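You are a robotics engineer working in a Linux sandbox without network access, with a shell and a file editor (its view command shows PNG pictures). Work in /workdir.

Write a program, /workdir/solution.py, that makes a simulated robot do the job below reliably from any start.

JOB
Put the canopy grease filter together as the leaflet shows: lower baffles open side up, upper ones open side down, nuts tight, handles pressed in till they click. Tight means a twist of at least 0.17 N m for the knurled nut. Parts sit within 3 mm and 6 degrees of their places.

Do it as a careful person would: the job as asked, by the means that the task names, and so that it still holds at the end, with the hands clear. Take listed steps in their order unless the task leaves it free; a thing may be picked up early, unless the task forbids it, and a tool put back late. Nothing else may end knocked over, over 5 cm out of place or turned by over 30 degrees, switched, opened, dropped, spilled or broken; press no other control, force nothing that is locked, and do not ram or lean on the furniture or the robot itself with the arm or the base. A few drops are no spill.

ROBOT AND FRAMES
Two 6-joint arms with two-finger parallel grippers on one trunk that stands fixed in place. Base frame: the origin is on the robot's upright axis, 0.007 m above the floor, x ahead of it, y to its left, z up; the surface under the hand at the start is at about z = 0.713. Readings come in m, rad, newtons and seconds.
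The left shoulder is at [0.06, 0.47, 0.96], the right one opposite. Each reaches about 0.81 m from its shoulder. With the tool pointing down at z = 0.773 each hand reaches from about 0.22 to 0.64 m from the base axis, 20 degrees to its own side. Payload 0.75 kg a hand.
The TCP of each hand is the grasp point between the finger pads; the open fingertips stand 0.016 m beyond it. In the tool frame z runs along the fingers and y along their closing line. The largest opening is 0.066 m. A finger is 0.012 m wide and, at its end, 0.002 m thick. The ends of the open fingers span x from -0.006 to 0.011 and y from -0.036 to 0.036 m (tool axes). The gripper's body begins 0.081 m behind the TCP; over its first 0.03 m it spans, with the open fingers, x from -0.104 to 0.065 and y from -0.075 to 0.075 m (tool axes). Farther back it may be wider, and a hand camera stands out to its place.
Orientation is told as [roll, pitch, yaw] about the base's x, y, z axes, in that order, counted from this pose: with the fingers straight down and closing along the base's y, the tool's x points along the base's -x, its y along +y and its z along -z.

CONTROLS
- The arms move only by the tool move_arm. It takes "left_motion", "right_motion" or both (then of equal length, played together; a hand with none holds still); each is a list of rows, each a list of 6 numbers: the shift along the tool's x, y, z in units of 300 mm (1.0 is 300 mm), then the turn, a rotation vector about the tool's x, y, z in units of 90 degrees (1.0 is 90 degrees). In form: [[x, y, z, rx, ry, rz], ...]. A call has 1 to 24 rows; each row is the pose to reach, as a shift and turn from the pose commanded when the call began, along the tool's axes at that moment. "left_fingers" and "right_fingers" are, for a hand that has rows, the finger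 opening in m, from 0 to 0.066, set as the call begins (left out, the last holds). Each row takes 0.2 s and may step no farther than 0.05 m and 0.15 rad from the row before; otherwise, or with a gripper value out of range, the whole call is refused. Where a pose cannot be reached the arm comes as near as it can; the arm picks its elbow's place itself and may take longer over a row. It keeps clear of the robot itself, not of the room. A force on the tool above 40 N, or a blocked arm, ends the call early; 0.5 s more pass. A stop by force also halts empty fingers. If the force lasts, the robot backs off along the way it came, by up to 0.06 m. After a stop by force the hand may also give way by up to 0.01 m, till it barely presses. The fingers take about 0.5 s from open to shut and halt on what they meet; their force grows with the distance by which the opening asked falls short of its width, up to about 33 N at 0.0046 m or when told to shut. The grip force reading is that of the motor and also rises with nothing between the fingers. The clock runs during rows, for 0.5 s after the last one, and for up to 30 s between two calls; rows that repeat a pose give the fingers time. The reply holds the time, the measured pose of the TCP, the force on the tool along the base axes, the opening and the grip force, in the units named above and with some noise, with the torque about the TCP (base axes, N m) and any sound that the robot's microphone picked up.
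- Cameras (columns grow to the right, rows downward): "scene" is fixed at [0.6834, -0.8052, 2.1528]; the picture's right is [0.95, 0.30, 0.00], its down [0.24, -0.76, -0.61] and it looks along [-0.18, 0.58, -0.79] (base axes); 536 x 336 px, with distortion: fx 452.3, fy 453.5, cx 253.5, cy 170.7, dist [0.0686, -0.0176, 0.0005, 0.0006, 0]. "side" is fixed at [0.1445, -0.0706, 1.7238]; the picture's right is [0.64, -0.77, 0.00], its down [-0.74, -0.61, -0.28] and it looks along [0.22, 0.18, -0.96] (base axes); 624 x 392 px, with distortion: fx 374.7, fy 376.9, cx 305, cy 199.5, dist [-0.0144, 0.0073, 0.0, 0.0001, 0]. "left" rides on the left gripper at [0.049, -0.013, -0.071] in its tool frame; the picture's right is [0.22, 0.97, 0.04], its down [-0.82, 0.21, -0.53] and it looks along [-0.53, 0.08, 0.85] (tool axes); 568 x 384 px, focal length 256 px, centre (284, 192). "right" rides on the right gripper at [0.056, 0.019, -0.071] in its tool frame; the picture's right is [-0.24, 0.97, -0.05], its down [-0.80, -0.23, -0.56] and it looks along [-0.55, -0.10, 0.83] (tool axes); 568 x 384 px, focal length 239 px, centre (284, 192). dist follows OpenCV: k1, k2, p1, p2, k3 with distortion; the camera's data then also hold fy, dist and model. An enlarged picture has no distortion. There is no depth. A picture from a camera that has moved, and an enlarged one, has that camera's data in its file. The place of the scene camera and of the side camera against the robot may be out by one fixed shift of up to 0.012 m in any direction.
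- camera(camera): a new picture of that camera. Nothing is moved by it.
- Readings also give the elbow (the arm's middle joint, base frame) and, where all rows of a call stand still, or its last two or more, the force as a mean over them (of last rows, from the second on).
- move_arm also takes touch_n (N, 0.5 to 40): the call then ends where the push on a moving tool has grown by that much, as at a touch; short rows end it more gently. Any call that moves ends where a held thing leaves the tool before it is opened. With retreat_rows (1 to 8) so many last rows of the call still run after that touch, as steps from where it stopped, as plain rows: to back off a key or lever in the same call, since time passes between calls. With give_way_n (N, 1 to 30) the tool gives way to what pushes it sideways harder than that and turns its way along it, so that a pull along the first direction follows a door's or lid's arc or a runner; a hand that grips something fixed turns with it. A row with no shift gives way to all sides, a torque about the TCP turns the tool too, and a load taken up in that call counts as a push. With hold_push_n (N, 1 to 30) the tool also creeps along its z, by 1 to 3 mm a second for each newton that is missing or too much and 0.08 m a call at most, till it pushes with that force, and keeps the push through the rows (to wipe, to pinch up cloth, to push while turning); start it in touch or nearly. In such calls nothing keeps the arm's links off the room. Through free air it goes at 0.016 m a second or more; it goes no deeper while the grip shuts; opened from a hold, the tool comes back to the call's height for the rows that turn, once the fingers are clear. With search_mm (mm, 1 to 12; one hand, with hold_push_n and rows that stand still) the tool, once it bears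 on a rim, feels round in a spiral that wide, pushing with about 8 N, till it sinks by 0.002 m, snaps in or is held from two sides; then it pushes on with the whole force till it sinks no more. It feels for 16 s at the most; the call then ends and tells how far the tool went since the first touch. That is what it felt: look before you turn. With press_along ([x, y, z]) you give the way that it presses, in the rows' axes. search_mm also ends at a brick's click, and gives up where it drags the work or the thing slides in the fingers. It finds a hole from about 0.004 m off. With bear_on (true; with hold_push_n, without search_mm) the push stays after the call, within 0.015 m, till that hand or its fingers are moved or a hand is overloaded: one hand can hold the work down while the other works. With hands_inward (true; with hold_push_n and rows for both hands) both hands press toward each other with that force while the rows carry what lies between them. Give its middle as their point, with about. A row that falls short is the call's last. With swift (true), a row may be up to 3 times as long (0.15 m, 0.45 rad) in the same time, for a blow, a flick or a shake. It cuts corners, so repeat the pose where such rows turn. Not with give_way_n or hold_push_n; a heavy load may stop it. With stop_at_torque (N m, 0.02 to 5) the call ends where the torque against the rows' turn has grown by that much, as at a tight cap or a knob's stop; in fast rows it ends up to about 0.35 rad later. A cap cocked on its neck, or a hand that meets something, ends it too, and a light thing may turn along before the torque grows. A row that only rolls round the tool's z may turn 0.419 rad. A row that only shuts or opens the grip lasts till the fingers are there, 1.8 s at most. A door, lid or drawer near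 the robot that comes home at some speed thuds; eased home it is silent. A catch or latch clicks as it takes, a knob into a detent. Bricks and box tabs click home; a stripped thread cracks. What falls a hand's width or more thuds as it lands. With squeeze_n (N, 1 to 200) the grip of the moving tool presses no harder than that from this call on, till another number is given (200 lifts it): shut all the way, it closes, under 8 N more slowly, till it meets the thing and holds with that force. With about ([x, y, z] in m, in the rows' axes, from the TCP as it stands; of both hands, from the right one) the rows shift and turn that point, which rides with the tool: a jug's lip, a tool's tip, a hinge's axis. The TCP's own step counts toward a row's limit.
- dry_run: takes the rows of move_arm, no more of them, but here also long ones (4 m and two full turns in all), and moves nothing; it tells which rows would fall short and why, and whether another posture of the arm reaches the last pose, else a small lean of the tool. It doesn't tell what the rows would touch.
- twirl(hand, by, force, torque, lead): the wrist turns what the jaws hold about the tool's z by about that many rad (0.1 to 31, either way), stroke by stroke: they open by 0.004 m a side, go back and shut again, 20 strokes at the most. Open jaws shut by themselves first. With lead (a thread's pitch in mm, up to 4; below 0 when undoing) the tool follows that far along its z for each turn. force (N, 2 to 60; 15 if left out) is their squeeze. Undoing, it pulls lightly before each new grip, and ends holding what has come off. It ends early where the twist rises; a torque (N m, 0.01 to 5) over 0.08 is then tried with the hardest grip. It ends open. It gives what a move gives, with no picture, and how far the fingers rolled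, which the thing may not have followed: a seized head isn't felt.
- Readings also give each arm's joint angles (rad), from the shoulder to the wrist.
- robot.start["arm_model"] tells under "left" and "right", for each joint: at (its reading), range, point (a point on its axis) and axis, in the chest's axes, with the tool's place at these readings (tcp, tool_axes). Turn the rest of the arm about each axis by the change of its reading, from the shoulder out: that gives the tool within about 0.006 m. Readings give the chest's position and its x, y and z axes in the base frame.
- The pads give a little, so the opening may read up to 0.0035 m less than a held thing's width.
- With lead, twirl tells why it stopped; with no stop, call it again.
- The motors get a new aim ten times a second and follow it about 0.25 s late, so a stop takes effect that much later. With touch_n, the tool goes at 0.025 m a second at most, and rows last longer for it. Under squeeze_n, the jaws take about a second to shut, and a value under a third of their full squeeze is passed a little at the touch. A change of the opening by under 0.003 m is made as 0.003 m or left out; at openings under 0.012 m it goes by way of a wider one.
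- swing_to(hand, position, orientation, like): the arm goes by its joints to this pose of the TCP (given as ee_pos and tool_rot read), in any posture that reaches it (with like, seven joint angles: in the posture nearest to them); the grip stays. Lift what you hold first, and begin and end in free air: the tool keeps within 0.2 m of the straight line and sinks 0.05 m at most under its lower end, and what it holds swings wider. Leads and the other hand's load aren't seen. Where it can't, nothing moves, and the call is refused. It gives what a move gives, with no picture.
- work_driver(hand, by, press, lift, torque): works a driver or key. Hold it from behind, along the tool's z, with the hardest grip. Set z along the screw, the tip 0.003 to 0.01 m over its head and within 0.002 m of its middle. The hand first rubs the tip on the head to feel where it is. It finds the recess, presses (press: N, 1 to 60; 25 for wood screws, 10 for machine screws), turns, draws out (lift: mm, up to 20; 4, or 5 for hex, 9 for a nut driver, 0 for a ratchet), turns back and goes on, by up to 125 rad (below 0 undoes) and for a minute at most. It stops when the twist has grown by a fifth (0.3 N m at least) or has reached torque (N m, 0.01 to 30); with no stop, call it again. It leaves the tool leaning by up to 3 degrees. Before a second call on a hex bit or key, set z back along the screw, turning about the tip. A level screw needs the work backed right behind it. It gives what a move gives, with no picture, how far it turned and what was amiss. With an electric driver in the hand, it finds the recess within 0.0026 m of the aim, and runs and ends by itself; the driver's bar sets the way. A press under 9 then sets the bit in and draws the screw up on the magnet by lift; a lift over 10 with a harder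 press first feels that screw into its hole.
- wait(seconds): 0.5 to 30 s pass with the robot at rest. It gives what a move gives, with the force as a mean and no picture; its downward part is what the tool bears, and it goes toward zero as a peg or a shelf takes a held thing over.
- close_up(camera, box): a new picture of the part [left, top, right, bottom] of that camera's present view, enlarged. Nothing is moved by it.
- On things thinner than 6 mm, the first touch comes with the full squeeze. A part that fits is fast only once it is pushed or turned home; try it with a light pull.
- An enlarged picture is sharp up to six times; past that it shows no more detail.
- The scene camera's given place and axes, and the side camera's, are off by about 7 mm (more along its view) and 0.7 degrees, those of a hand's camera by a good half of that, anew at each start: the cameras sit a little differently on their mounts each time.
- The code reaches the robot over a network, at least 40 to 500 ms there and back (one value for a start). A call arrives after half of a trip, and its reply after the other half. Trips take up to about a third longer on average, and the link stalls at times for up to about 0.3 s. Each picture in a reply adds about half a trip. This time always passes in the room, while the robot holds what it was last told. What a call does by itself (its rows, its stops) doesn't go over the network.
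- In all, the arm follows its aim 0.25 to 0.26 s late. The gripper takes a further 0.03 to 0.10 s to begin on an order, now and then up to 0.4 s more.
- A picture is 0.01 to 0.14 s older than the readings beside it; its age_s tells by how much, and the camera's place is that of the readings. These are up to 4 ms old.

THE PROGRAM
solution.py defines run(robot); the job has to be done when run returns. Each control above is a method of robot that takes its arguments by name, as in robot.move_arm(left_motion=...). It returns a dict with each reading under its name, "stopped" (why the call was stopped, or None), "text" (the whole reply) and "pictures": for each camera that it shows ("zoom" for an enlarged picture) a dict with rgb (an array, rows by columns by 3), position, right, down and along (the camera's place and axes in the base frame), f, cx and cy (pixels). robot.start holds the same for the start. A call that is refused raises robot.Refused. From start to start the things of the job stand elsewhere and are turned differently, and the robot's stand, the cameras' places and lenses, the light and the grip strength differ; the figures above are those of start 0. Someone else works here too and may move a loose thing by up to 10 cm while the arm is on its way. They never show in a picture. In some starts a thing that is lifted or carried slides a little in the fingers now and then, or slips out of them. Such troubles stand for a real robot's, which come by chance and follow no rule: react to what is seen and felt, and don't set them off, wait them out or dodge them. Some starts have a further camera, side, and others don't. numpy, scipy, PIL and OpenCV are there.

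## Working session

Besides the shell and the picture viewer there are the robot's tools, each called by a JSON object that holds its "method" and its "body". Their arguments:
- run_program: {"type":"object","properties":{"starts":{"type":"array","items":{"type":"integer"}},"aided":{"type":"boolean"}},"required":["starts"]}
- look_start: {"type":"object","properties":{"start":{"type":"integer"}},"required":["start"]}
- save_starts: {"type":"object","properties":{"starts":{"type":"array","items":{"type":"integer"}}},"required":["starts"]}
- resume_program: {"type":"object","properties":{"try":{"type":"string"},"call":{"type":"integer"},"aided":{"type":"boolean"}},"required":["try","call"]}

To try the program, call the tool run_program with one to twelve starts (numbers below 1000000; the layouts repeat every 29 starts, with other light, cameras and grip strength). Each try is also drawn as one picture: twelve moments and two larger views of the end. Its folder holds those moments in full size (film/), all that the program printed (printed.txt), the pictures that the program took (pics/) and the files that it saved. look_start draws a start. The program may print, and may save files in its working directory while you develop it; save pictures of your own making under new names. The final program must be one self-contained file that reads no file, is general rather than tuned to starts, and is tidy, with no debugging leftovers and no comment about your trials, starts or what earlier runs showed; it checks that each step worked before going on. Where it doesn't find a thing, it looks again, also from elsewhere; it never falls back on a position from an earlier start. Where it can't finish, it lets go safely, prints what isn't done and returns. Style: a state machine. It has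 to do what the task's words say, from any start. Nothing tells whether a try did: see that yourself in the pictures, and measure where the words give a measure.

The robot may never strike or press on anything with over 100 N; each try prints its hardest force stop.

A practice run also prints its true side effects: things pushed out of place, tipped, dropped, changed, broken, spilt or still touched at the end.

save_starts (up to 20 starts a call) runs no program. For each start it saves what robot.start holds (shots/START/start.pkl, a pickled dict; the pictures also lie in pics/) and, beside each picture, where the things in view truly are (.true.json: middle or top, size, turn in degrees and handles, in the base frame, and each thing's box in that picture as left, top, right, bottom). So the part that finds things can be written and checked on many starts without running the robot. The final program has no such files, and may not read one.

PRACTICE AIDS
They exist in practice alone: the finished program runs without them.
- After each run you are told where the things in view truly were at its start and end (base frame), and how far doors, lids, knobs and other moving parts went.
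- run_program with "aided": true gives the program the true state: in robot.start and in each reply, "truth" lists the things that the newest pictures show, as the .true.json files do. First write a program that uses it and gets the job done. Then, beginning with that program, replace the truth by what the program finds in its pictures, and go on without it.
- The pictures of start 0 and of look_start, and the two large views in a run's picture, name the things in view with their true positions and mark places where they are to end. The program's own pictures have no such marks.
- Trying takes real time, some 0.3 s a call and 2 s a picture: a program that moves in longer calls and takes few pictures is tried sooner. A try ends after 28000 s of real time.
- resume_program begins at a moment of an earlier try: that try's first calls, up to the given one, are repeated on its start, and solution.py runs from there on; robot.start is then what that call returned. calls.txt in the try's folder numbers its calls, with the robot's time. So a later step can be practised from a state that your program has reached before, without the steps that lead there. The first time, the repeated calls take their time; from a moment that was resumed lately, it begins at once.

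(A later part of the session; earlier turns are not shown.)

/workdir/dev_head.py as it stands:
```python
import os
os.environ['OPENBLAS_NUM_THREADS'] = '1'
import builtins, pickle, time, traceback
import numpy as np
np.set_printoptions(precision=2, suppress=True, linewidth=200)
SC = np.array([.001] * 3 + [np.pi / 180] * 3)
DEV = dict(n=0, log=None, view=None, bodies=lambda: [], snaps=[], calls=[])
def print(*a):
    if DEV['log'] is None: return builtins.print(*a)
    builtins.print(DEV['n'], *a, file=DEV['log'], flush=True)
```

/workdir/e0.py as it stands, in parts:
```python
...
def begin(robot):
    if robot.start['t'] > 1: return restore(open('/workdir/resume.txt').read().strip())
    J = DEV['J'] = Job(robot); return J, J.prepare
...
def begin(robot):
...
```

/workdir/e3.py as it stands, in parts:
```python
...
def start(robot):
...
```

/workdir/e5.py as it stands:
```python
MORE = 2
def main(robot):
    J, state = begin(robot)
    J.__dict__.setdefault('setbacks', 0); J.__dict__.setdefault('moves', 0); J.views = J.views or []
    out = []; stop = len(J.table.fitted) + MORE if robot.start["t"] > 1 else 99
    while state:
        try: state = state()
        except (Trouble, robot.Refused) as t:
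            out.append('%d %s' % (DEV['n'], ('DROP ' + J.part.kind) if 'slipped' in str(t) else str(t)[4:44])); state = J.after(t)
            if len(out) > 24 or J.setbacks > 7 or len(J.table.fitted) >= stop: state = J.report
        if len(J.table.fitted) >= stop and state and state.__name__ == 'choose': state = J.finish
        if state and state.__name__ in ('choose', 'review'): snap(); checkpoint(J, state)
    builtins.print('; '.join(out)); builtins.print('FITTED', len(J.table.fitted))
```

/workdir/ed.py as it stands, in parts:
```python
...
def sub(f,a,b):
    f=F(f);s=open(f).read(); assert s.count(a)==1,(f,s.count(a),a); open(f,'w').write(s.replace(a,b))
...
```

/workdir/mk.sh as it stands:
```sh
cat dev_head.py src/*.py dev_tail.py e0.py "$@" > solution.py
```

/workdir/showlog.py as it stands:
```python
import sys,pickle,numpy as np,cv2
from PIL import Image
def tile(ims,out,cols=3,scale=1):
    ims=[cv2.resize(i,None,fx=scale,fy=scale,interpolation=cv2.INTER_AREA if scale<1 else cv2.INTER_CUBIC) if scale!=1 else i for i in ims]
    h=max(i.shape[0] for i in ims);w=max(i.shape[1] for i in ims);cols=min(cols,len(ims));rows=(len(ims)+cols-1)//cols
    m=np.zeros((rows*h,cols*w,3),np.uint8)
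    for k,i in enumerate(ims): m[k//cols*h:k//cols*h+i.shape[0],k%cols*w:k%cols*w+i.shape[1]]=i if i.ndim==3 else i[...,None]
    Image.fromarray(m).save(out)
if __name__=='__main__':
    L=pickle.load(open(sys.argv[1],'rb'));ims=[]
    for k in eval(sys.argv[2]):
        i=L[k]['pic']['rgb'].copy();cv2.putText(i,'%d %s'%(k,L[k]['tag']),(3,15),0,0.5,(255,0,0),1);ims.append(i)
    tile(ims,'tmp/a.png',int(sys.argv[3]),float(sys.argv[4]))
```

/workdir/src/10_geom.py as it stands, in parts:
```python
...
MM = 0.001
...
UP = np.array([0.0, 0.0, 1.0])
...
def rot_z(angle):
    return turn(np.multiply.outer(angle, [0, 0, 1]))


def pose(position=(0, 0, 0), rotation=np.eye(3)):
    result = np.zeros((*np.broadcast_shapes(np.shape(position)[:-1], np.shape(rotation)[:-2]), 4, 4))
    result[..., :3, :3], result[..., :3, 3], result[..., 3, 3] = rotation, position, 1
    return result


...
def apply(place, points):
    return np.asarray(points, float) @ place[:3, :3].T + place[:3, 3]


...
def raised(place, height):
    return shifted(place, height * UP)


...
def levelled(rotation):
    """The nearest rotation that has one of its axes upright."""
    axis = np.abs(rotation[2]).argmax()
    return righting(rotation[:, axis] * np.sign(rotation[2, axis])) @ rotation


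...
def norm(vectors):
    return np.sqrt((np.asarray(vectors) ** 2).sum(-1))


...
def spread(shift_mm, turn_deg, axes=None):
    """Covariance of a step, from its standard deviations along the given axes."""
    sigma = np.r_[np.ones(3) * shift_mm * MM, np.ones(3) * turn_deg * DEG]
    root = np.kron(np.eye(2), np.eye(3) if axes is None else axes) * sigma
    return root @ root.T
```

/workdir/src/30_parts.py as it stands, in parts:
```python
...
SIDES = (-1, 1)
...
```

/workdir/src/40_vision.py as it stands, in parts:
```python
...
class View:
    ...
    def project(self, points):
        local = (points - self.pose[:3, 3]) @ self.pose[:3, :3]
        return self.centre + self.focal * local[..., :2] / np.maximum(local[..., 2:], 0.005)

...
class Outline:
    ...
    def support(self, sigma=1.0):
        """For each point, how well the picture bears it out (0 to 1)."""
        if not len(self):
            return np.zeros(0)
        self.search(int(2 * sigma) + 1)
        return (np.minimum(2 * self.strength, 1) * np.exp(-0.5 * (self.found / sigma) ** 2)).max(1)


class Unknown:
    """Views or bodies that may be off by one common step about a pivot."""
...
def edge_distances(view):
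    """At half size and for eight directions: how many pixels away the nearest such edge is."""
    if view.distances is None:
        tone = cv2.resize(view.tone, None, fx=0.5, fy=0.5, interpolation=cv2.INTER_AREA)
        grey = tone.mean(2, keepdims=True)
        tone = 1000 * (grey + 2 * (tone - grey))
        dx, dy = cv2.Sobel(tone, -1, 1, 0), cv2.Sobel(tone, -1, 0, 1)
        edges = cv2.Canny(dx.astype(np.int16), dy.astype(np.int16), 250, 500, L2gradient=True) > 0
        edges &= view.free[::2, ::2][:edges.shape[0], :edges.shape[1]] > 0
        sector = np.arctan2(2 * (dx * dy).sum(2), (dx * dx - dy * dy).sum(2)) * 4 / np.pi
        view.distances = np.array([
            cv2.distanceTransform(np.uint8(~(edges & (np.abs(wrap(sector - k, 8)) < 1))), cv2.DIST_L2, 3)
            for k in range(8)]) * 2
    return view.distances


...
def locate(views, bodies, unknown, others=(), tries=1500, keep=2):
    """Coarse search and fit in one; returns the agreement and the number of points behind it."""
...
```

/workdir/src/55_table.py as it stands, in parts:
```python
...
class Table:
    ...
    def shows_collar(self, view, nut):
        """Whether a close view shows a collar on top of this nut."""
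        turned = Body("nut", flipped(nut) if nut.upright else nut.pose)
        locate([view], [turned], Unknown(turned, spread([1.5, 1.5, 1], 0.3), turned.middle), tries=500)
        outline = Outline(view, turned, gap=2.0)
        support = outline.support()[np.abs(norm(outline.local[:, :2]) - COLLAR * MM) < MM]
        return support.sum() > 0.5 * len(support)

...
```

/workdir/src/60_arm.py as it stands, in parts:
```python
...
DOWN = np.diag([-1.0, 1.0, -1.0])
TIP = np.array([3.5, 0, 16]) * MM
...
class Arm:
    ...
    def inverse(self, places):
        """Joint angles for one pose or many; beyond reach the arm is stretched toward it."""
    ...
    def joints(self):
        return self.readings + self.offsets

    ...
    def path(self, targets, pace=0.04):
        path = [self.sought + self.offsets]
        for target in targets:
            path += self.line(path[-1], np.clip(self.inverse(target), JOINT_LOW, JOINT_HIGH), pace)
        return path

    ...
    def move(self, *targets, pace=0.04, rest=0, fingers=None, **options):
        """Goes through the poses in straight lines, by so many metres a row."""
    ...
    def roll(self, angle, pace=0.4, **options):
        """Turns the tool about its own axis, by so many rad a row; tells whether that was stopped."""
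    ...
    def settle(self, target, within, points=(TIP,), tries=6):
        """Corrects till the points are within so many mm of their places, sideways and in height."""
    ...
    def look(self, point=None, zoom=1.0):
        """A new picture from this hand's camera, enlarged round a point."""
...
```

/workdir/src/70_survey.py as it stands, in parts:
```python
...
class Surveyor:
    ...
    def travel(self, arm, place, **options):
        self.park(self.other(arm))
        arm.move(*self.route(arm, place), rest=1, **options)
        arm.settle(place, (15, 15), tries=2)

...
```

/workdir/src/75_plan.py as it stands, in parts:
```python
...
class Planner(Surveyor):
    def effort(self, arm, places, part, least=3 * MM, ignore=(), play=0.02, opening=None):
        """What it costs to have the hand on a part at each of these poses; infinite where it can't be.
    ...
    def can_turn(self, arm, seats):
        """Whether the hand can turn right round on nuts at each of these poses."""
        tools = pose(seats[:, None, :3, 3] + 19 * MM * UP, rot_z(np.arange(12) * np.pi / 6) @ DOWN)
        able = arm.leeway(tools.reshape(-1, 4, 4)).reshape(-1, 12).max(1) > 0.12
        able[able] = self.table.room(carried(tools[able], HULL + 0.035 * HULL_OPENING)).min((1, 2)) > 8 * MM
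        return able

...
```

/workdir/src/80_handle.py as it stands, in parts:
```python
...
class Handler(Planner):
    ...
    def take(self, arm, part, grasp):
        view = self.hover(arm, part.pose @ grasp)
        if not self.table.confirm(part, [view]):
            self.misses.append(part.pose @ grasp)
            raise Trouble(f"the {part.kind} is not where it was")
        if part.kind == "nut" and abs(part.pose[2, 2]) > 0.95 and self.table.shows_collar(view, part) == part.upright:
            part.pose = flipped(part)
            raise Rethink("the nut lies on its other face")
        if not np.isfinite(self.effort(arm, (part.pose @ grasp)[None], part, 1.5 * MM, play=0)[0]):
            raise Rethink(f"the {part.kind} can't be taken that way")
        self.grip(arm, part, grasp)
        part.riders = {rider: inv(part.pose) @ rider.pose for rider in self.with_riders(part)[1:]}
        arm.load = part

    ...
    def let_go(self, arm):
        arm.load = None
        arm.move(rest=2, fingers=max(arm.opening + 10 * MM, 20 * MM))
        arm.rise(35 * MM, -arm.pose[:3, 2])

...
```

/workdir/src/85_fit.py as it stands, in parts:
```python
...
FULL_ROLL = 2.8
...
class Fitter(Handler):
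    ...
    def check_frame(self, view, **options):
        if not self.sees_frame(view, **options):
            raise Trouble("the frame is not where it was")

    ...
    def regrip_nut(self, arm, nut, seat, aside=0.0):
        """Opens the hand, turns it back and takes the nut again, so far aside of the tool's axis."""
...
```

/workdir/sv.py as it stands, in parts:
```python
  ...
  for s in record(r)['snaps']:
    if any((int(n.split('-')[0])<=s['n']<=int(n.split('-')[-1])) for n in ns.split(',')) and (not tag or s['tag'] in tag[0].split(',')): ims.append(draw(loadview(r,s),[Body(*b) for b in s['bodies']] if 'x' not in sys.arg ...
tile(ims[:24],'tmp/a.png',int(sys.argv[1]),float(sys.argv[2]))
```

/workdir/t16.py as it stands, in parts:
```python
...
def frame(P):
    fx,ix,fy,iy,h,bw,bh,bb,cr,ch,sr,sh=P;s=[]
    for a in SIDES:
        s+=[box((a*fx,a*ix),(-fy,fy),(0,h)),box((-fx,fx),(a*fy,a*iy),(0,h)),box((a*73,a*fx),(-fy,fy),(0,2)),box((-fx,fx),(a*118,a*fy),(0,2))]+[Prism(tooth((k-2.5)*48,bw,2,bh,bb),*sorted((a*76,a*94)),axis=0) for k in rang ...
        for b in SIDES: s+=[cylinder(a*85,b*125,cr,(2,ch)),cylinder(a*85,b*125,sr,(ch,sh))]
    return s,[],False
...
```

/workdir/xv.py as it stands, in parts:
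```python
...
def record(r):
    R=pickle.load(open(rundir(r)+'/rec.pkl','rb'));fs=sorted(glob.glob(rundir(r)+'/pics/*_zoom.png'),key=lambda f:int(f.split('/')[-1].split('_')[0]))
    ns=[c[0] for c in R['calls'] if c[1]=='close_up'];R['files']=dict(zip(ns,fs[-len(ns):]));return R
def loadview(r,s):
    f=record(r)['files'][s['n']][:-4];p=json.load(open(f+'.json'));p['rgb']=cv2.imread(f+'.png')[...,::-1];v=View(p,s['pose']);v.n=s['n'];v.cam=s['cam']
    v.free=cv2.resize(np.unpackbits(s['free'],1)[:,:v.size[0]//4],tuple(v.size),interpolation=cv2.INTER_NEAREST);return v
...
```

View /workdir/tmp/a.png

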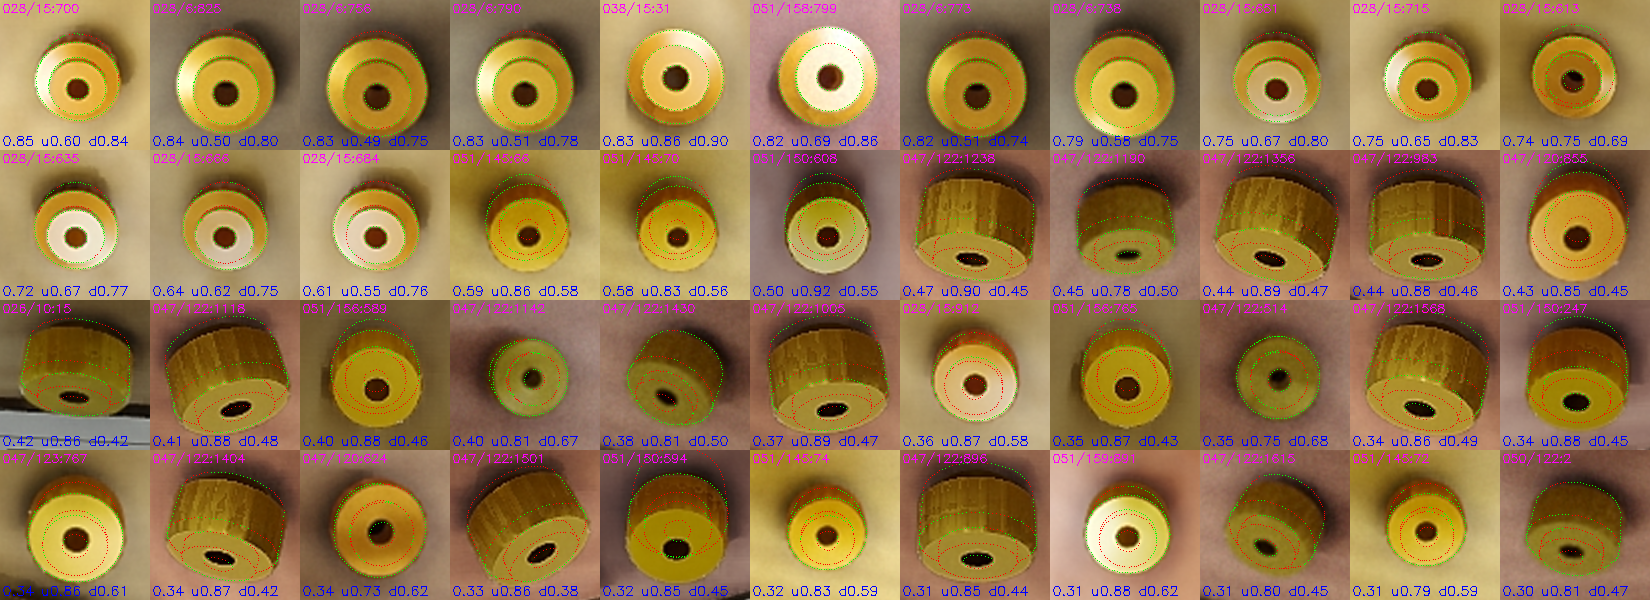

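```bash
cd /workdir && cat ed.py && python - <<'E'
from ed import *
sub(55,'''        locate([view], [turned], Unknown(turned, spread([1.5, 1.5, 1], 0.3), turned.middle), tries=500)''','''        share, _ = locate([view], [turned], Unknown(turned, spread([1.5, 1.5, 1], 0.3), turned.middle), tries=500)''')
sub(55,'return support.sum() > 0.5 * len(support)','return support.sum() > (1.24 - share) * len(support)')
sub(40,'for k in range(8)]) * 2','for k in range(8)]).clip(0, 500) * 2')
E
grep -h "tight\|loose" runs/051_start148/log.txt | cut -c1-200; ls runs/051_start148/ck | sort -n | tail -3
cat > e12.py <<'E'
def main(robot):
    J, state = begin(robot)
    for nut, seat in list(J.table.fitted.items()):
        if nut.kind != 'nut': continue
        arm = next(a for a in J.arms if J.can_turn(a, (J.table.frame.pose @ seat)[None])[0])
        tool = pose(nut.pose[:3, 3] + 21 * MM * UP, DOWN)
        tool = tool @ pose(rotation=rot_z(-FULL_ROLL - arm.inverse(tool)[5]))
        J.travel(arm, raised(tool, 0.03), fingers=0.04)
        J.check_frame(arm.look())
        tool[:2, 3] = nut.pose[:2, 3]
        arm.settle(tool, (1.5, 1.5))
        J.regrip_nut(arm, nut, seat)
        arm.move(rest=1, fingers=0.034)
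        arm.roll(2.5)
        T = []
        for k in range(5): arm.roll(-0.03); T.append(arm.twist)
        print('free', np.array(T))
        arm.settle(pose(nut.pose[:3, 3] + (TIP[2] + 4.5 * MM) * UP, levelled(arm.pose[:3, :3])) @ pose([-0.8 * TIP[0], 0, 0]), (1, 1.2), tries=3)
        arm.move(rest=1, fingers=0)
        T = []; q = arm.joints[5]
        for k in range(20):
            arm.roll(-0.02); T.append((arm.twist, arm.joints[5] - q))
        print('test', arm.opening, np.array(T).T)
        J.let_go(arm)
E
sh mk.sh e12.py
```

```text
import glob
def F(n): return glob.glob(f'src/{n}_*.py')[0] if isinstance(n,int) else n
def sub(f,a,b):
    f=F(f);s=open(f).read(); assert s.count(a)==1,(f,s.count(a),a); open(f,'w').write(s.replace(a,b))
def redef(f,name,new):
    """replace a def (by its first line's start) with new text"""
    f=F(f);L=open(f).read().split('\n');i=[k for k,l in enumerate(L) if l.lstrip().startswith('def %s('%name)];assert len(i)==1,(name,i);i=i[0]
    ind=len(L[i])-len(L[i].lstrip());j=i+1
    while j<len(L) and (not L[j].strip() or len(L[j])-len(L[j].lstrip())>ind): j+=1
    k=j
    while not L[j-1].strip(): j-=1
    L[i:(j if new else k)]=new.strip('\n').split('\n') if new else [];open(f,'w').write('\n'.join(L))
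566 tight [0.24 0.21 0.32 0.32] 0.05 0.0224
660 tight [0.15 0.18 0.13 0.1  0.04 0.09 0.09 0.17 0.2  0.23 0.27 0.21 0.25 0.25 0.35] 0.05 0.0224
738 tight [0.19 0.23 0.27 0.37] 0.05 0.0224
840 tight [0.12 0.16 0.17 0.17 0.21 0.21 0.26 0.32 0.24 0.24] 0.05 0.0228
842.pkl
878.pkl
904.pkl
```

```bash
cd /workdir && echo /workdir/runs/051_start148/ck/904.pkl > resume.txt; grep -h " tight\| loose" runs/051_start1*/log.txt | cut -c1-150
```

```text
657 tight [0.19 0.2  0.23 0.24 0.27 0.21 0.32] 0.05 0.0225
752 tight [ 0.17  0.22  0.08  0.1  -0.03  0.09  0.13  0.17  0.27  0.29] 0.05 0.0225
839 tight [0.24 0.19 0.28 0.16 0.18 0.16 0.11 0.13 0.13 0.09 0.07 0.18 0.19 0.21 0.31] 0.05 0.0225
943 tight [0.11 0.12 0.17 0.   0.1  0.06 0.1  0.18 0.18 0.29 0.26 0.27] 0.055 0.0225
783 tight [0.05 0.18 0.22 0.19 0.27 0.29] 0.05 0.0223
901 tight [0.14 0.23 0.29 0.26 0.24 0.26 0.18 0.14 0.14 0.13 0.21] 0.05 0.0223
985 tight [0.12 0.16 0.18 0.24 0.15 0.32 0.35] 0.05 0.0223
1084 tight [0.1  0.12 0.18 0.23 0.23 0.34 0.23 0.32] 0.055 0.0223
566 tight [0.24 0.21 0.32 0.32] 0.05 0.0224
660 tight [0.15 0.18 0.13 0.1  0.04 0.09 0.09 0.17 0.2  0.23 0.27 0.21 0.25 0.25 0.35] 0.05 0.0224
738 tight [0.19 0.23 0.27 0.37] 0.05 0.0224
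840 tight [0.12 0.16 0.17 0.17 0.21 0.21 0.26 0.32 0.24 0.24] 0.05 0.0228
773 tight [0.03 0.08 0.15 0.23 0.24 0.29 0.26 0.33] 0.05 0.0223
864 tight [0.07 0.13 0.22 0.22 0.25 0.25 0.27 0.32] 0.05 0.0223
944 tight [0.05 0.06 0.16 0.3  0.31] 0.05 0.0223
1044 tight [0.2  0.29 0.31] 0.05 0.0223
700 tight [0.15 0.17 0.07 0.14 0.12 0.09 0.18 0.26 0.28 0.31] 0.05 0.0225
779 tight [0.25 0.27 0.28] 0.05 0.0225
867 tight [0.09 0.13 0.08 0.21 0.24 0.25 0.31 0.27] 0.05 0.0225
967 tight [0.22 0.26 0.3  0.33] 0.05 0.0225
637 tight [0.12 0.13 0.16 0.18 0.19 0.19 0.27 0.31] 0.05 0.0224
727 tight [0.18 0.18 0.16 0.2  0.14 0.16 0.1  0.11 0.18 0.2  0.31 0.35] 0.05 0.0224
822 tight [0.07 0.11 0.15 0.15 0.08 0.11 0.04 0.06 0.11 0.17 0.19 0.25 0.31 0.34] 0.05 0.0221
957 tight [0.22 0.22 0.12 0.07 0.05 0.1  0.05 0.16 0.05 0.17 0.22 0.33 0.4 ] 0.05 0.0224
690 tight [0.08 0.07 0.02 0.07 0.09 0.22 0.21 0.32 0.32] 0.05 0.0223
771 tight [0.01 0.06 0.16 0.22 0.31 0.3 ] 0.05 0.0224
857 tight [0.12 0.11 0.1  0.08 0.15 0.17 0.25 0.23 0.27 0.31] 0.05 0.0224
956 tight [0.13 0.11 0.1  0.06 0.04 0.08 0.19 0.19 0.21 0.26 0.32 0.34] 0.05 0.0223
664 tight [0.29 0.19 0.27] 0.060000000000000005 0.0228
759 tight [0.09 0.1  0.14 0.23 0.21 0.18 0.17 0.12 0.06 0.12 0.07 0.06 0.03 0.1  0.24 0.22 0.29 0.2  0.33] 0.05500000000000001 0.0224
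847 tight [0.12 0.18 0.15 0.29 0.18 0.28] 0.05500000000000001 0.0224
949 tight [ 0.26  0.27  0.21  0.13  0.18  0.12  0.1   0.09 -0.01  0.    0.11  0.26  0.36] 0.05 0.022
608 tight [0.1  0.11 0.15 0.18 0.19 0.18 0.26 0.25 0.27 0.28] 0.05 0.0224
691 tight [ 0.17  0.08 -0.02  0.1   0.12  0.22  0.24  0.33  0.3 ] 0.05 0.0224
770 tight [0.13 0.14 0.22 0.27 0.29] 0.05 0.0224
925 tight [0.07 0.   0.06 0.12 0.12 0.17 0.15 0.26 0.24 0.27 0.41] 0.05 0.0224
680 tight [0.26 0.21 0.21 0.19 0.2  0.17 0.16 0.09 0.15 0.26 0.28 0.31] 0.05 0.0223
770 tight [0.14 0.22 0.26 0.25 0.25 0.29 0.3 ] 0.05 0.0223
874 tight [0.04 0.06 0.14 0.12 0.19 0.24 0.27 0.29] 0.05 0.0223
976 tight [0.15 0.11 0.06 0.08 0.14 0.18 0.21 0.17 0.23 0.25 0.27 0.31] 0.05 0.0222
```

{"method": "resume_program", "body": {"try": "051_start148", "call": 904}}

```text
start 148: the program ran to its end; ended at 1678 s after 82 calls; force stops 0; side effects: none; picture: runs/053_start148/film.png
truly, at the start (base frame, m): 
truly, at the end (base frame, m): filter frame middle [0.364, 0.187, 0.74], turned -90.0 degrees; baffle middle [0.364, 0.138, 0.725], turned -90.0 degrees; baffle middle [0.364, 0.091, 0.725], turned -90.0 degrees; baffle middle [0.364, 0.235, 0.725], turned 90.0 degrees; baffle middle [0.365, 0.186, 0.725], turned -90.0 degrees; baffle middle [0.365, 0.283, 0.725], turned -90.0 degrees; baffle middle [0.363, 0.258, 0.744], turned 90.0 degrees; baffle middle [0.363, 0.211, 0.744], turned 90.0 degrees; baffle middle [0.364, 0.114, 0.744], turned 90.0 degrees; baffle middle [0.364, 0.163, 0.744], turned 90.0 degrees; spacer comb middle [0.279, 0.187, 0.741], turned -90.0 degrees; clamp bar middle [0.279, 0.187, 0.755], turned -90.0 degrees; spacer comb middle [0.449, 0.186, 0.741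], turned 90.0 degrees; clamp bar middle [0.449, 0.187, 0.755], turned -90.0 degrees; filter handle middle [0.279, 0.187, 0.769], turned 90.0 degrees; filter handle middle [0.449, 0.187, 0.769], turned 90.0 degrees
Traceback (most recent call last):
  File "solution.py", line 2764, in run
    try: main(Proxy(robot))
         ~~~~^^^^^^^^^^^^^^
  File "solution.py", line 2823, in main
    arm = next(a for a in J.arms if J.can_turn(a, (J.table.frame.pose @ seat)[None])[0])
StopIteration

calls 82 real 270 cpu 2
```

```bash
cd /workdir && grep -A1 "free\|test" runs/053_start148/log.txt | cut -c1-200
```

```text
17 free [ 0.   -0.03  0.01  0.    0.08]
41 test 0.0224 [[-0.2  -0.21 -0.19 -0.17 -0.14 -0.16 -0.17 -0.12 -0.05 -0.07 -0.12 -0.14 -0.15 -0.21 -0.23 -0.23 -0.23 -0.21 -0.2  -0.19]
 [ 0.   -0.02 -0.04 -0.06 -0.08 -0.1  -0.13 -0.15 -0.17 -0.19 -0.21 -0.22 -0.24 -0.26 -0.28 -0.3  -0.32 -0.34 -0.36 -0.38]]
--
58 free [ 0.02 -0.06 -0.04 -0.01 -0.01]
80 test 0.0223 [[-0.13 -0.22 -0.27 -0.27 -0.25 -0.14 -0.25 -0.14 -0.24 -0.21 -0.15 -0.17 -0.19 -0.09 -0.13 -0.12 -0.13 -0.17 -0.18 -0.12]
 [ 0.   -0.03 -0.04 -0.05 -0.08 -0.1  -0.12 -0.15 -0.16 -0.18 -0.22 -0.23 -0.25 -0.27 -0.29 -0.31 -0.33 -0.35 -0.37 -0.38]]
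```

```bash
cd /workdir && cat > /tmp/h.py <<'E'
import sys; sys.path.insert(0,'.')
from xv import *
ims=[];r='052_start158'
for s in record(r)['snaps']:
    if s['n']%3: continue
    v=loadview(r,s)
    c=[(norm(v.project(apply(p,np.array([a*x,0,8])*MM))-v.size/2),a,x,p) for k,p in s['bodies'] if k=='strip' for a in SIDES for x in (35,125)]
    _,a,x,p=min(c,key=lambda c:c[0])
    g=np.stack(np.meshgrid(np.linspace(-7,7,400),np.linspace(-7,7,400)),-1)
    pts=np.c_[(g.reshape(-1,2)[:,::-1]*-a+[a*x,0]),np.full(160000,8)]*MM
    px=v.project(apply(p,pts)).reshape(400,400,2).astype(np.float32)
    im=cv2.remap(v.rgb,px[...,0],px[...,1],cv2.INTER_CUBIC)[...,::-1].copy()
    cv2.putText(im,f"{s['n']}",(2,12),0,0.45,(255,0,255));ims.append(im)
cv2.imwrite('tmp/a.png',np.vstack([np.hstack(ims[i:i+4]) for i in range(0,len(ims),4)]))
E
python /tmp/h.py; python - <<'E'
import pickle,glob
f=sorted(glob.glob('/workdir/shots/*/start.pkl'))[0]
d=pickle.load(open(f,'rb'))['arm_model']['left']
print({k:(v if k!='joints' else [j['range'] for j in v]) for k,v in d.items()} if isinstance(d,dict) else d)
E
```

```text
{'at': [0.21502, -0.04782, 0.0, 1.89455, 0.00122, 1.30847, 0.21468], 'range': [[-3.05433, 3.05433], [-1.81514, 1.22173], [0.0, 0.0], [0.03491, 3.10669], [-3.05433, 3.05433], [-1.8326, 2.19911], [-3.05433, 3.05433]], 'point': [[0.06, 0.47, -0.048], [0.06, 0.47, 0.0], [0.06, 0.47, 0.0], [0.1041, 0.4604, 0.3025], [0.2921, 0.4193, 0.248], [0.3861, 0.3988, 0.2208], [0.3847, 0.3989, 0.116]], 'axis': [[0.0, 0.0, -1.0], [0.2134, 0.977, 0.0], [0.0, 0.0, 0.0], [0.2134, 0.977, 0.0], [-0.94, 0.2054, 0.2725], [0.2131, 0.977, -0.0011], [0.0136, -0.0018, 0.9999]], 'slides': [False, False, False, False, False, False, False], 'tcp': [0.3835, 0.3991, 0.021], 'tool_axes': [[-0.9999, -0.0006,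 0.0128], [-0.0006, 1.0, 0.0018], [-0.0128, 0.0018, -0.9999]]}
```

View /workdir/tmp/a.png

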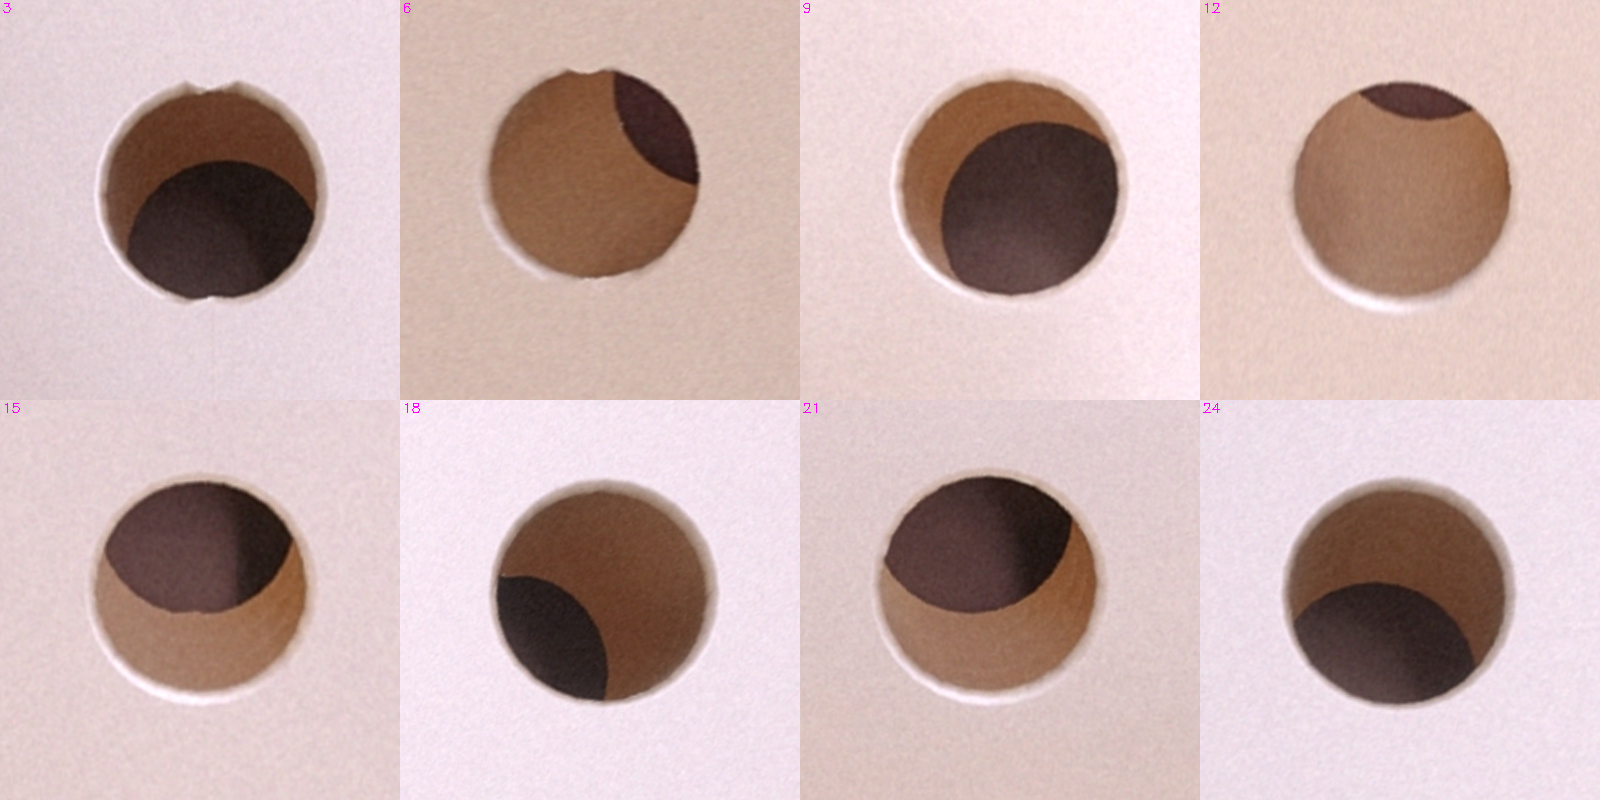

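```bash
cd /workdir && for f in runs/0[2-5]*/log.txt; do awk -v f=${f:5:12} '/== fetch/{k=$4" "$5} /== turn/{print f,k,$0}' $f; done | cut -c1-120; cat runs/0{28,47,51}*/log.txt | grep -o "the [a-z]* has slipped" | sort | uniq -c; ls -d runs/0{28,47,51}* | wc -l; grep -h -A4 "has slipped" runs/0{47,51}*/log.txt | grep "found" | cut -c1-100
```

```text
038_start15/ nuts 0.98 38 == turn [ 0. -0. -1.] [ 0.49 -0.85 -0.2 ]
040_start8/l handles 14.67 23 == turn [-0.  0. -1.] [-0. -0. -0.]
042_start8/l handles 0.0 284 == turn [-0.  0. -1.] [-0.01  0.71 -0.71]
045_start8/l handles 0.0 38 == turn [-0.  0. -1.] [ 0.01  0.71 -0.71]
047_start119 combs 0.0 334 == turn [-0.  1.  0.] [-0.    0.71  0.71]
047_start119 combs 0.38 385 == turn [-0.  0. -1.] [-0.   -0.71 -0.71]
047_start119 combs 1.56 419 == turn [-0.  1. -0.] [0.   0.71 0.71]
051_start146 lower baffles 280 == turn [-0.  1. -0.] [0.   0.71 0.71]
051_start149 combs 0.0 387 == turn [-0. -1.  0.] [-0.   -0.71  0.71]
051_start158 nuts 0.96 808 == turn [-0. -0. -1.] [-0.   -0.98 -0.2 ]
051_start158 nuts 0.0 833 == turn [ 0.  1. -0.] [-0.    0.71  0.71]
     15 the baffle has slipped
      1 the block has slipped
      7 the comb has slipped
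      1 the handle has slipped
     11 the nut has slipped
      1 the strip has slipped
34
274 found baffle [ 472.41 -111.48    5.28] -82 [-0.  0.  1.]
146 found baffle [279.75 -14.22   4.55] 140 [-0.    0.04  1.  ]
278 found comb [309.26 463.62   8.06] 175 [ 0. -0.  1.]
175 found baffle [357.76  -2.44  13.18] -9 [ 0.    1.   -0.01]
487 found comb [289.25 -12.41   7.02] 95 [-0.  0.  1.]
817 found nut [359.73  -5.96   5.92] -2 [0. 0. 1.]
100 found baffle [382.75 -21.67   5.63] 175 [-0. -0.  1.]
118 found baffle [438.89  94.63  28.67] 179 [0.06 0.03 1.  ]
318 found comb [ 562.65 -128.98    7.55] -97 [ 0. -0.  1.]
154 found baffle [362.85 -97.58   5.33] 178 [-0.  0.  1.]
430 found strip [579.94 514.01   2.51] 94 [ 0. -0.  1.]
796 found nut [560.97 335.64   5.  ] -5 [ 0.  0. -1.]
151 found baffle [ 392.85 -253.08    5.69] 0 [-0.  0.  1.]
```

```bash
cd /workdir && python - <<'E'
from ed import *
sub(80,'''        if not np.isfinite(self.effort(arm, (part.pose @ grasp)[None], part, 1.5 * MM, play=0)[0]):''','''        if part.kind == "strip": print('holes', [arm.look(apply(part.pose, np.array([x, 0, 8]) * MM), 6).n for x in (-35, 35)])  #dev
        if not np.isfinite(self.effort(arm, (part.pose @ grasp)[None], part, 1.5 * MM, play=0)[0]):''')
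E
sh mk.sh e5.py; df -h /workdir | tail -1
```

```text
/dev/vda        252G  5.8G   76G   8% /
```

{"method": "run_program", "body": {"starts": [147,152,154,155,157,160,161,162,163,164]}}

```text
start 147: the program ran to its end; ended at 1619 s after 1023 calls; force stops 0; side effects: none; picture: runs/054_start147/film.png
truly, at the start (base frame, m): 
truly, at the end (base frame, m): filter frame middle [0.411, 0.217, 0.736], turned -92.0 degrees; baffle middle [0.41, 0.168, 0.721], turned -92.0 degrees; baffle middle [0.411, 0.264, 0.721], turned -92.0 degrees; baffle middle [0.408, 0.12, 0.721], turned 88.0 degrees; baffle middle [0.411, 0.216, 0.721], turned 88.0 degrees; baffle middle [0.415, 0.312, 0.721], turned -92.0 degrees; baffle middle [0.411, 0.24, 0.74], turned 88.0 degrees; baffle middle [0.412, 0.288, 0.74], turned 88.0 degrees; baffle middle [0.409, 0.143, 0.74], turned 88.0 degrees; baffle middle [0.411, 0.192, 0.74], turned 88.0 degrees; spacer comb middle [0.496, 0.213, 0.738], turned -92.0 degrees; clamp bar middle [0.496, 0.213, 0.751], turned -92.0 degrees; spacer comb middle [0.326, 0.219, 0.738], turned -92.0 degrees; clamp bar middle [0.326, 0.219, 0.751], turned -92.0 degrees; filter handle middle [0.326, 0.219, 0.766], turned 88.0 degrees; filter handle middle [0.496, 0.213, 0.766], turned 88.0 degrees

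FITTED 19
calls 1023 real 2459 cpu 79

start 152: the program ran to its end; ended at 2876 s after 1434 calls; force stops 0; side effects: none; picture: runs/054_start152/film.png
truly, at the start (base frame, m): 
truly, at the end (base frame, m): filter frame middle [0.373, 0.185, 0.753], turned -93.0 degrees; baffle middle [0.37, 0.137, 0.738], turned -94.0 degrees; baffle middle [0.376, 0.232, 0.738], turned 87.0 degrees; baffle middle [0.378, 0.28, 0.738], turned -93.0 degrees; baffle middle [0.373, 0.184, 0.738], turned -93.0 degrees; baffle middle [0.366, 0.089, 0.738], turned 86.0 degrees; baffle middle [0.375, 0.207, 0.757], turned 87.0 degrees; baffle middle [0.377, 0.255, 0.757], turned 87.0 degrees; baffle middle [0.369, 0.112, 0.757], turned 86.0 degrees; baffle middle [0.371, 0.161, 0.757], turned 87.0 degrees; spacer comb middle [0.287, 0.189, 0.755], turned -93.0 degrees; clamp bar middle [0.457, 0.18, 0.768], turned -93.0 degrees; spacer comb middle [0.457, 0.179, 0.755], turned -93.0 degrees; clamp bar middle [0.288, 0.189, 0.768], turned -93.0 degrees; filter handle middle [0.288, 0.189, 0.783], turned -93.0 degrees; filter handle middle [0.457, 0.18, 0.783], turned 87.0 degrees
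178 DROP baffle; 287 DROP nut; 305 fingers don't get round the nut; 333 DROP comb; 609 strip does not lie in its seat; 1151 handle does not lie in its seat; 1244 handle can't be taken that way; 1271 e is no part left for the handles; 1361 e is no part left for the handles
FITTED 19
calls 1434 real 3637 cpu 277

start 154: the program ran to its end; ended at 1957 s after 1150 calls; force stops 0; side effects: none; picture: runs/054_start154/film.png
truly, at the start (base frame, m): 
truly, at the end (base frame, m): filter frame middle [0.426, 0.224, 0.753], turned -105.0 degrees; baffle middle [0.414, 0.177, 0.738], turned -105.0 degrees; baffle middle [0.439, 0.271, 0.738], turned 75.0 degrees; baffle middle [0.426, 0.223, 0.738], turned 75.0 degrees; baffle middle [0.401, 0.131, 0.738], turned 75.0 degrees; baffle middle [0.452, 0.316, 0.738], turned -105.0 degrees; baffle middle [0.42, 0.201, 0.757], turned 75.0 degrees; baffle middle [0.433, 0.248, 0.757], turned 75.0 degrees; baffle middle [0.445, 0.294, 0.757], turned 75.0 degrees; baffle middle [0.407, 0.156, 0.757], turned 75.0 degrees; spacer comb middle [0.507, 0.203, 0.754], turned 75.0 degrees; clamp bar middle [0.508, 0.201, 0.768], turned -105.0 degrees; spacer comb middle [0.344, 0.247, 0.754], turned -105.0 degrees; clamp bar middle [0.344, 0.246, 0.768], turned -105.0 degrees; filter handle middle [0.344, 0.246, 0.782], turned 75.0 degrees; filter handle middle [0.508, 0.201, 0.782], turned 75.0 degrees
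101 baffle is not where it was; 490 baffle is not where it was; 511 baffle is not where it was; 1037 handle can't be taken that way
FITTED 19
calls 1150 real 2805 cpu 126

start 155: the program ran to its end; ended at 1883 s after 1202 calls; force stops 0; side effects: none; picture: runs/054_start155/film.png
truly, at the start (base frame, m): 
truly, at the end (base frame, m): filter frame middle [0.41, 0.217, 0.747], turned -98.0 degrees; baffle middle [0.403, 0.169, 0.732], turned -98.0 degrees; baffle middle [0.411, 0.216, 0.732], turned -98.0 degrees; baffle middle [0.425, 0.312, 0.732], turned 82.0 degrees; baffle middle [0.397, 0.121, 0.732], turned 82.0 degrees; baffle middle [0.418, 0.264, 0.732], turned -98.0 degrees; baffle middle [0.421, 0.288, 0.751], turned 82.0 degrees; baffle middle [0.407, 0.192, 0.751], turned 82.0 degrees; baffle middle [0.414, 0.24, 0.751], turned 82.0 degrees; baffle middle [0.4, 0.145, 0.751], turned 82.0 degrees; spacer comb middle [0.493, 0.205, 0.749], turned -98.0 degrees; clamp bar middle [0.494, 0.204, 0.762], turned -98.0 degrees; spacer comb middle [0.326, 0.229, 0.749], turned -98.0 degrees; clamp bar middle [0.326, 0.229, 0.762], turned -98.0 degrees; filter handle middle [0.326, 0.229, 0.777], turned 82.0 degrees; filter handle middle [0.494, 0.204, 0.777], turned 82.0 degrees
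123 baffle does not go in; 297 DROP nut; 478 baffle does not lie in its seat; 537 baffle does not lie in its seat; 634 strip does not lie in its seat; 815 nut sits askew in the fingers; 1125 fingers don't get round the handle
FITTED 19
calls 1202 real 2824 cpu 141

start 157: the program ran to its end; ended at 1999 s after 1254 calls; force stops 0; side effects: none; picture: runs/054_start157/film.png
truly, at the start (base frame, m): 
truly, at the end (base frame, m): filter frame middle [0.421, 0.228, 0.738], turned -93.0 degrees; baffle middle [0.419, 0.18, 0.723], turned -93.0 degrees; baffle middle [0.424, 0.275, 0.723], turned -93.0 degrees; baffle middle [0.417, 0.132, 0.723], turned -93.0 degrees; baffle middle [0.426, 0.323, 0.723], turned -93.0 degrees; baffle middle [0.422, 0.227, 0.723], turned -93.0 degrees; baffle middle [0.423, 0.251, 0.742], turned 87.0 degrees; baffle middle [0.42, 0.203, 0.742], turned 87.0 degrees; baffle middle [0.418, 0.155, 0.742], turned 87.0 degrees; baffle middle [0.424, 0.299, 0.742], turned 87.0 degrees; spacer comb middle [0.506, 0.223, 0.739], turned -93.0 degrees; clamp bar middle [0.336, 0.232, 0.753], turned -93.0 degrees; spacer comb middle [0.336, 0.232, 0.739], turned -93.0 degrees; clamp bar middle [0.506, 0.224, 0.753], turned -93.0 degrees; filter handle middle [0.336, 0.232, 0.767], turned -93.0 degrees; filter handle middle [0.506, 0.224, 0.767], turned 87.0 degrees
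399 DROP baffle; 492 strip does not lie in its seat; 516 DROP strip; 573 fingers don't get round the block; 645 and can get at the strip; 1136 handle's pins don't find their holes
FITTED 19
calls 1254 real 2942 cpu 167

start 160: the program ran to its end; ended at 1486 s after 940 calls; force stops 0; side effects: none; picture: runs/054_start160/film.png
truly, at the start (base frame, m): 
truly, at the end (base frame, m): filter frame middle [0.394, 0.204, 0.746], turned -95.0 degrees; baffle middle [0.391, 0.156, 0.731], turned -95.0 degrees; baffle middle [0.395, 0.204, 0.731], turned -95.0 degrees; baffle middle [0.403, 0.3, 0.731], turned -95.0 degrees; baffle middle [0.387, 0.109, 0.731], turned 85.0 degrees; baffle middle [0.398, 0.252, 0.731], turned 85.0 degrees; baffle middle [0.4, 0.275, 0.75], turned 85.0 degrees; baffle middle [0.389, 0.132, 0.75], turned 86.0 degrees; baffle middle [0.393, 0.18, 0.75], turned 86.0 degrees; baffle middle [0.397, 0.227, 0.75], turned 86.0 degrees; spacer comb middle [0.31, 0.211, 0.748], turned -95.0 degrees; clamp bar middle [0.479, 0.197, 0.761], turned -95.0 degrees; spacer comb middle [0.48, 0.197, 0.748], turned 85.0 degrees; clamp bar middle [0.31, 0.211, 0.761], turned -95.0 degrees; filter handle middle [0.479, 0.197, 0.776], turned 85.0 degrees; filter handle middle [0.31, 0.211, 0.776], turned -95.0 degrees

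FITTED 19
calls 940 real 2334 cpu 67

start 161: the program ran to its end; ended at 3143 s after 1553 calls; force stops 0; side effects: none; picture: runs/054_start161/film.png
truly, at the start (base frame, m): 
truly, at the end (base frame, m): filter frame middle [0.373, 0.196, 0.737], turned -95.0 degrees; baffle middle [0.369, 0.148, 0.722], turned -95.0 degrees; baffle middle [0.373, 0.195, 0.722], turned -95.0 degrees; baffle middle [0.381, 0.291, 0.722], turned 85.0 degrees; baffle middle [0.378, 0.244, 0.722], turned -95.0 degrees; baffle middle [0.364, 0.1, 0.722], turned -95.0 degrees; baffle middle [0.379, 0.268, 0.741], turned 86.0 degrees; baffle middle [0.367, 0.123, 0.741], turned 85.0 degrees; baffle middle [0.37, 0.172, 0.741], turned 85.0 degrees; baffle middle [0.375, 0.22, 0.741], turned 86.0 degrees; spacer comb middle [0.288, 0.203, 0.739], turned -95.0 degrees; clamp bar middle [0.288, 0.203, 0.752], turned -95.0 degrees; spacer comb middle [0.458, 0.189, 0.739], turned 85.0 degrees; clamp bar middle [0.457, 0.189, 0.752], turned -95.0 degrees; filter handle middle [0.457, 0.189, 0.768], turned 85.0 degrees; filter handle middle [0.475, 0.177, 0.742], turned 119.0 degrees
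915 handle is not where it was; 1007 e is no part left for the handles; 1090 e is no part left for the handles; 1177 e is no part left for the handles; 1267 e is no part left for the handles; 1361 handle is not where it was; 1455 e is no part left for the handles; 1553 e is no part left for the handles
FITTED 18
calls 1553 real 3729 cpu 404

start 162: the program ran to its end; ended at 1655 s after 1005 calls; force stops 0; side effects: none; picture: runs/054_start162/film.png
truly, at the start (base frame, m): 
truly, at the end (base frame, m): filter frame middle [0.358, 0.212, 0.753], turned -84.0 degrees; baffle middle [0.369, 0.117, 0.738], turned -83.0 degrees; baffle middle [0.364, 0.164, 0.738], turned -83.0 degrees; baffle middle [0.353, 0.26, 0.738], turned 97.0 degrees; baffle middle [0.359, 0.212, 0.738], turned -84.0 degrees; baffle middle [0.348, 0.308, 0.738], turned -84.0 degrees; baffle middle [0.355, 0.235, 0.757], turned 97.0 degrees; baffle middle [0.367, 0.14, 0.757], turned 97.0 degrees; baffle middle [0.362, 0.187, 0.757], turned 96.0 degrees; baffle middle [0.351, 0.283, 0.757], turned 97.0 degrees; spacer comb middle [0.443, 0.221, 0.755], turned 96.0 degrees; clamp bar middle [0.274, 0.203, 0.768], turned -84.0 degrees; spacer comb middle [0.274, 0.202, 0.755], turned -84.0 degrees; clamp bar middle [0.443, 0.222, 0.768], turned -84.0 degrees; filter handle middle [0.274, 0.203, 0.783], turned 97.0 degrees; filter handle middle [0.443, 0.222, 0.783], turned 96.0 degrees
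142 baffle is not where it was; 500 strip does not lie in its seat
FITTED 19
calls 1005 real 2513 cpu 98

start 163: the program ran to its end; ended at 1899 s after 1042 calls; force stops 0; side effects: none; picture: runs/054_start163/film.png
truly, at the start (base frame, m): 
truly, at the end (base frame, m): filter frame middle [0.359, 0.181, 0.749], turned -90.0 degrees; baffle middle [0.36, 0.084, 0.734], turned -90.0 degrees; baffle middle [0.36, 0.181, 0.734], turned -90.0 degrees; baffle middle [0.36, 0.133, 0.734], turned -90.0 degrees; baffle middle [0.36, 0.228, 0.734], turned -90.0 degrees; baffle middle [0.359, 0.276, 0.734], turned -90.0 degrees; baffle middle [0.36, 0.156, 0.753], turned 90.0 degrees; baffle middle [0.36, 0.108, 0.753], turned 90.0 degrees; baffle middle [0.36, 0.204, 0.753], turned 90.0 degrees; baffle middle [0.36, 0.252, 0.753], turned 90.0 degrees; spacer comb middle [0.445, 0.181, 0.751], turned -90.0 degrees; clamp bar middle [0.444, 0.182, 0.764], turned -90.0 degrees; spacer comb middle [0.275, 0.18, 0.751], turned 90.0 degrees; clamp bar middle [0.274, 0.181, 0.764], turned -90.0 degrees; filter handle middle [0.274, 0.181, 0.779], turned 91.0 degrees; filter handle middle [0.444, 0.182, 0.779], turned 90.0 degrees
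376 comb does not go on
FITTED 19
calls 1042 real 2642 cpu 84

start 164: the program ran to its end; ended at 1474 s after 957 calls; force stops 0; side effects: none; picture: runs/054_start164/film.png
truly, at the start (base frame, m): 
truly, at the end (base frame, m): filter frame middle [0.37, 0.204, 0.747], turned -88.0 degrees; baffle middle [0.371, 0.156, 0.732], turned -88.0 degrees; baffle middle [0.37, 0.204, 0.732], turned -88.0 degrees; baffle middle [0.367, 0.3, 0.732], turned 92.0 degrees; baffle middle [0.368, 0.252, 0.732], turned -88.0 degrees; baffle middle [0.372, 0.108, 0.732], turned 92.0 degrees; baffle middle [0.368, 0.228, 0.751], turned 92.0 degrees; baffle middle [0.37, 0.18, 0.751], turned 92.0 degrees; baffle middle [0.371, 0.132, 0.751], turned 92.0 degrees; baffle middle [0.368, 0.276, 0.751], turned 92.0 degrees; spacer comb middle [0.454, 0.207, 0.749], turned -88.0 degrees; clamp bar middle [0.285, 0.202, 0.762], turned -88.0 degrees; spacer comb middle [0.285, 0.201, 0.749], turned -89.0 degrees; clamp bar middle [0.455, 0.206, 0.762], turned -88.0 degrees; filter handle middle [0.285, 0.202, 0.777], turned 92.0 degrees; filter handle middle [0.455, 0.206, 0.777], turned 91.0 degrees
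348 baffle does not lie in its seat
FITTED 19
calls 957 real 2282 cpu 80
```

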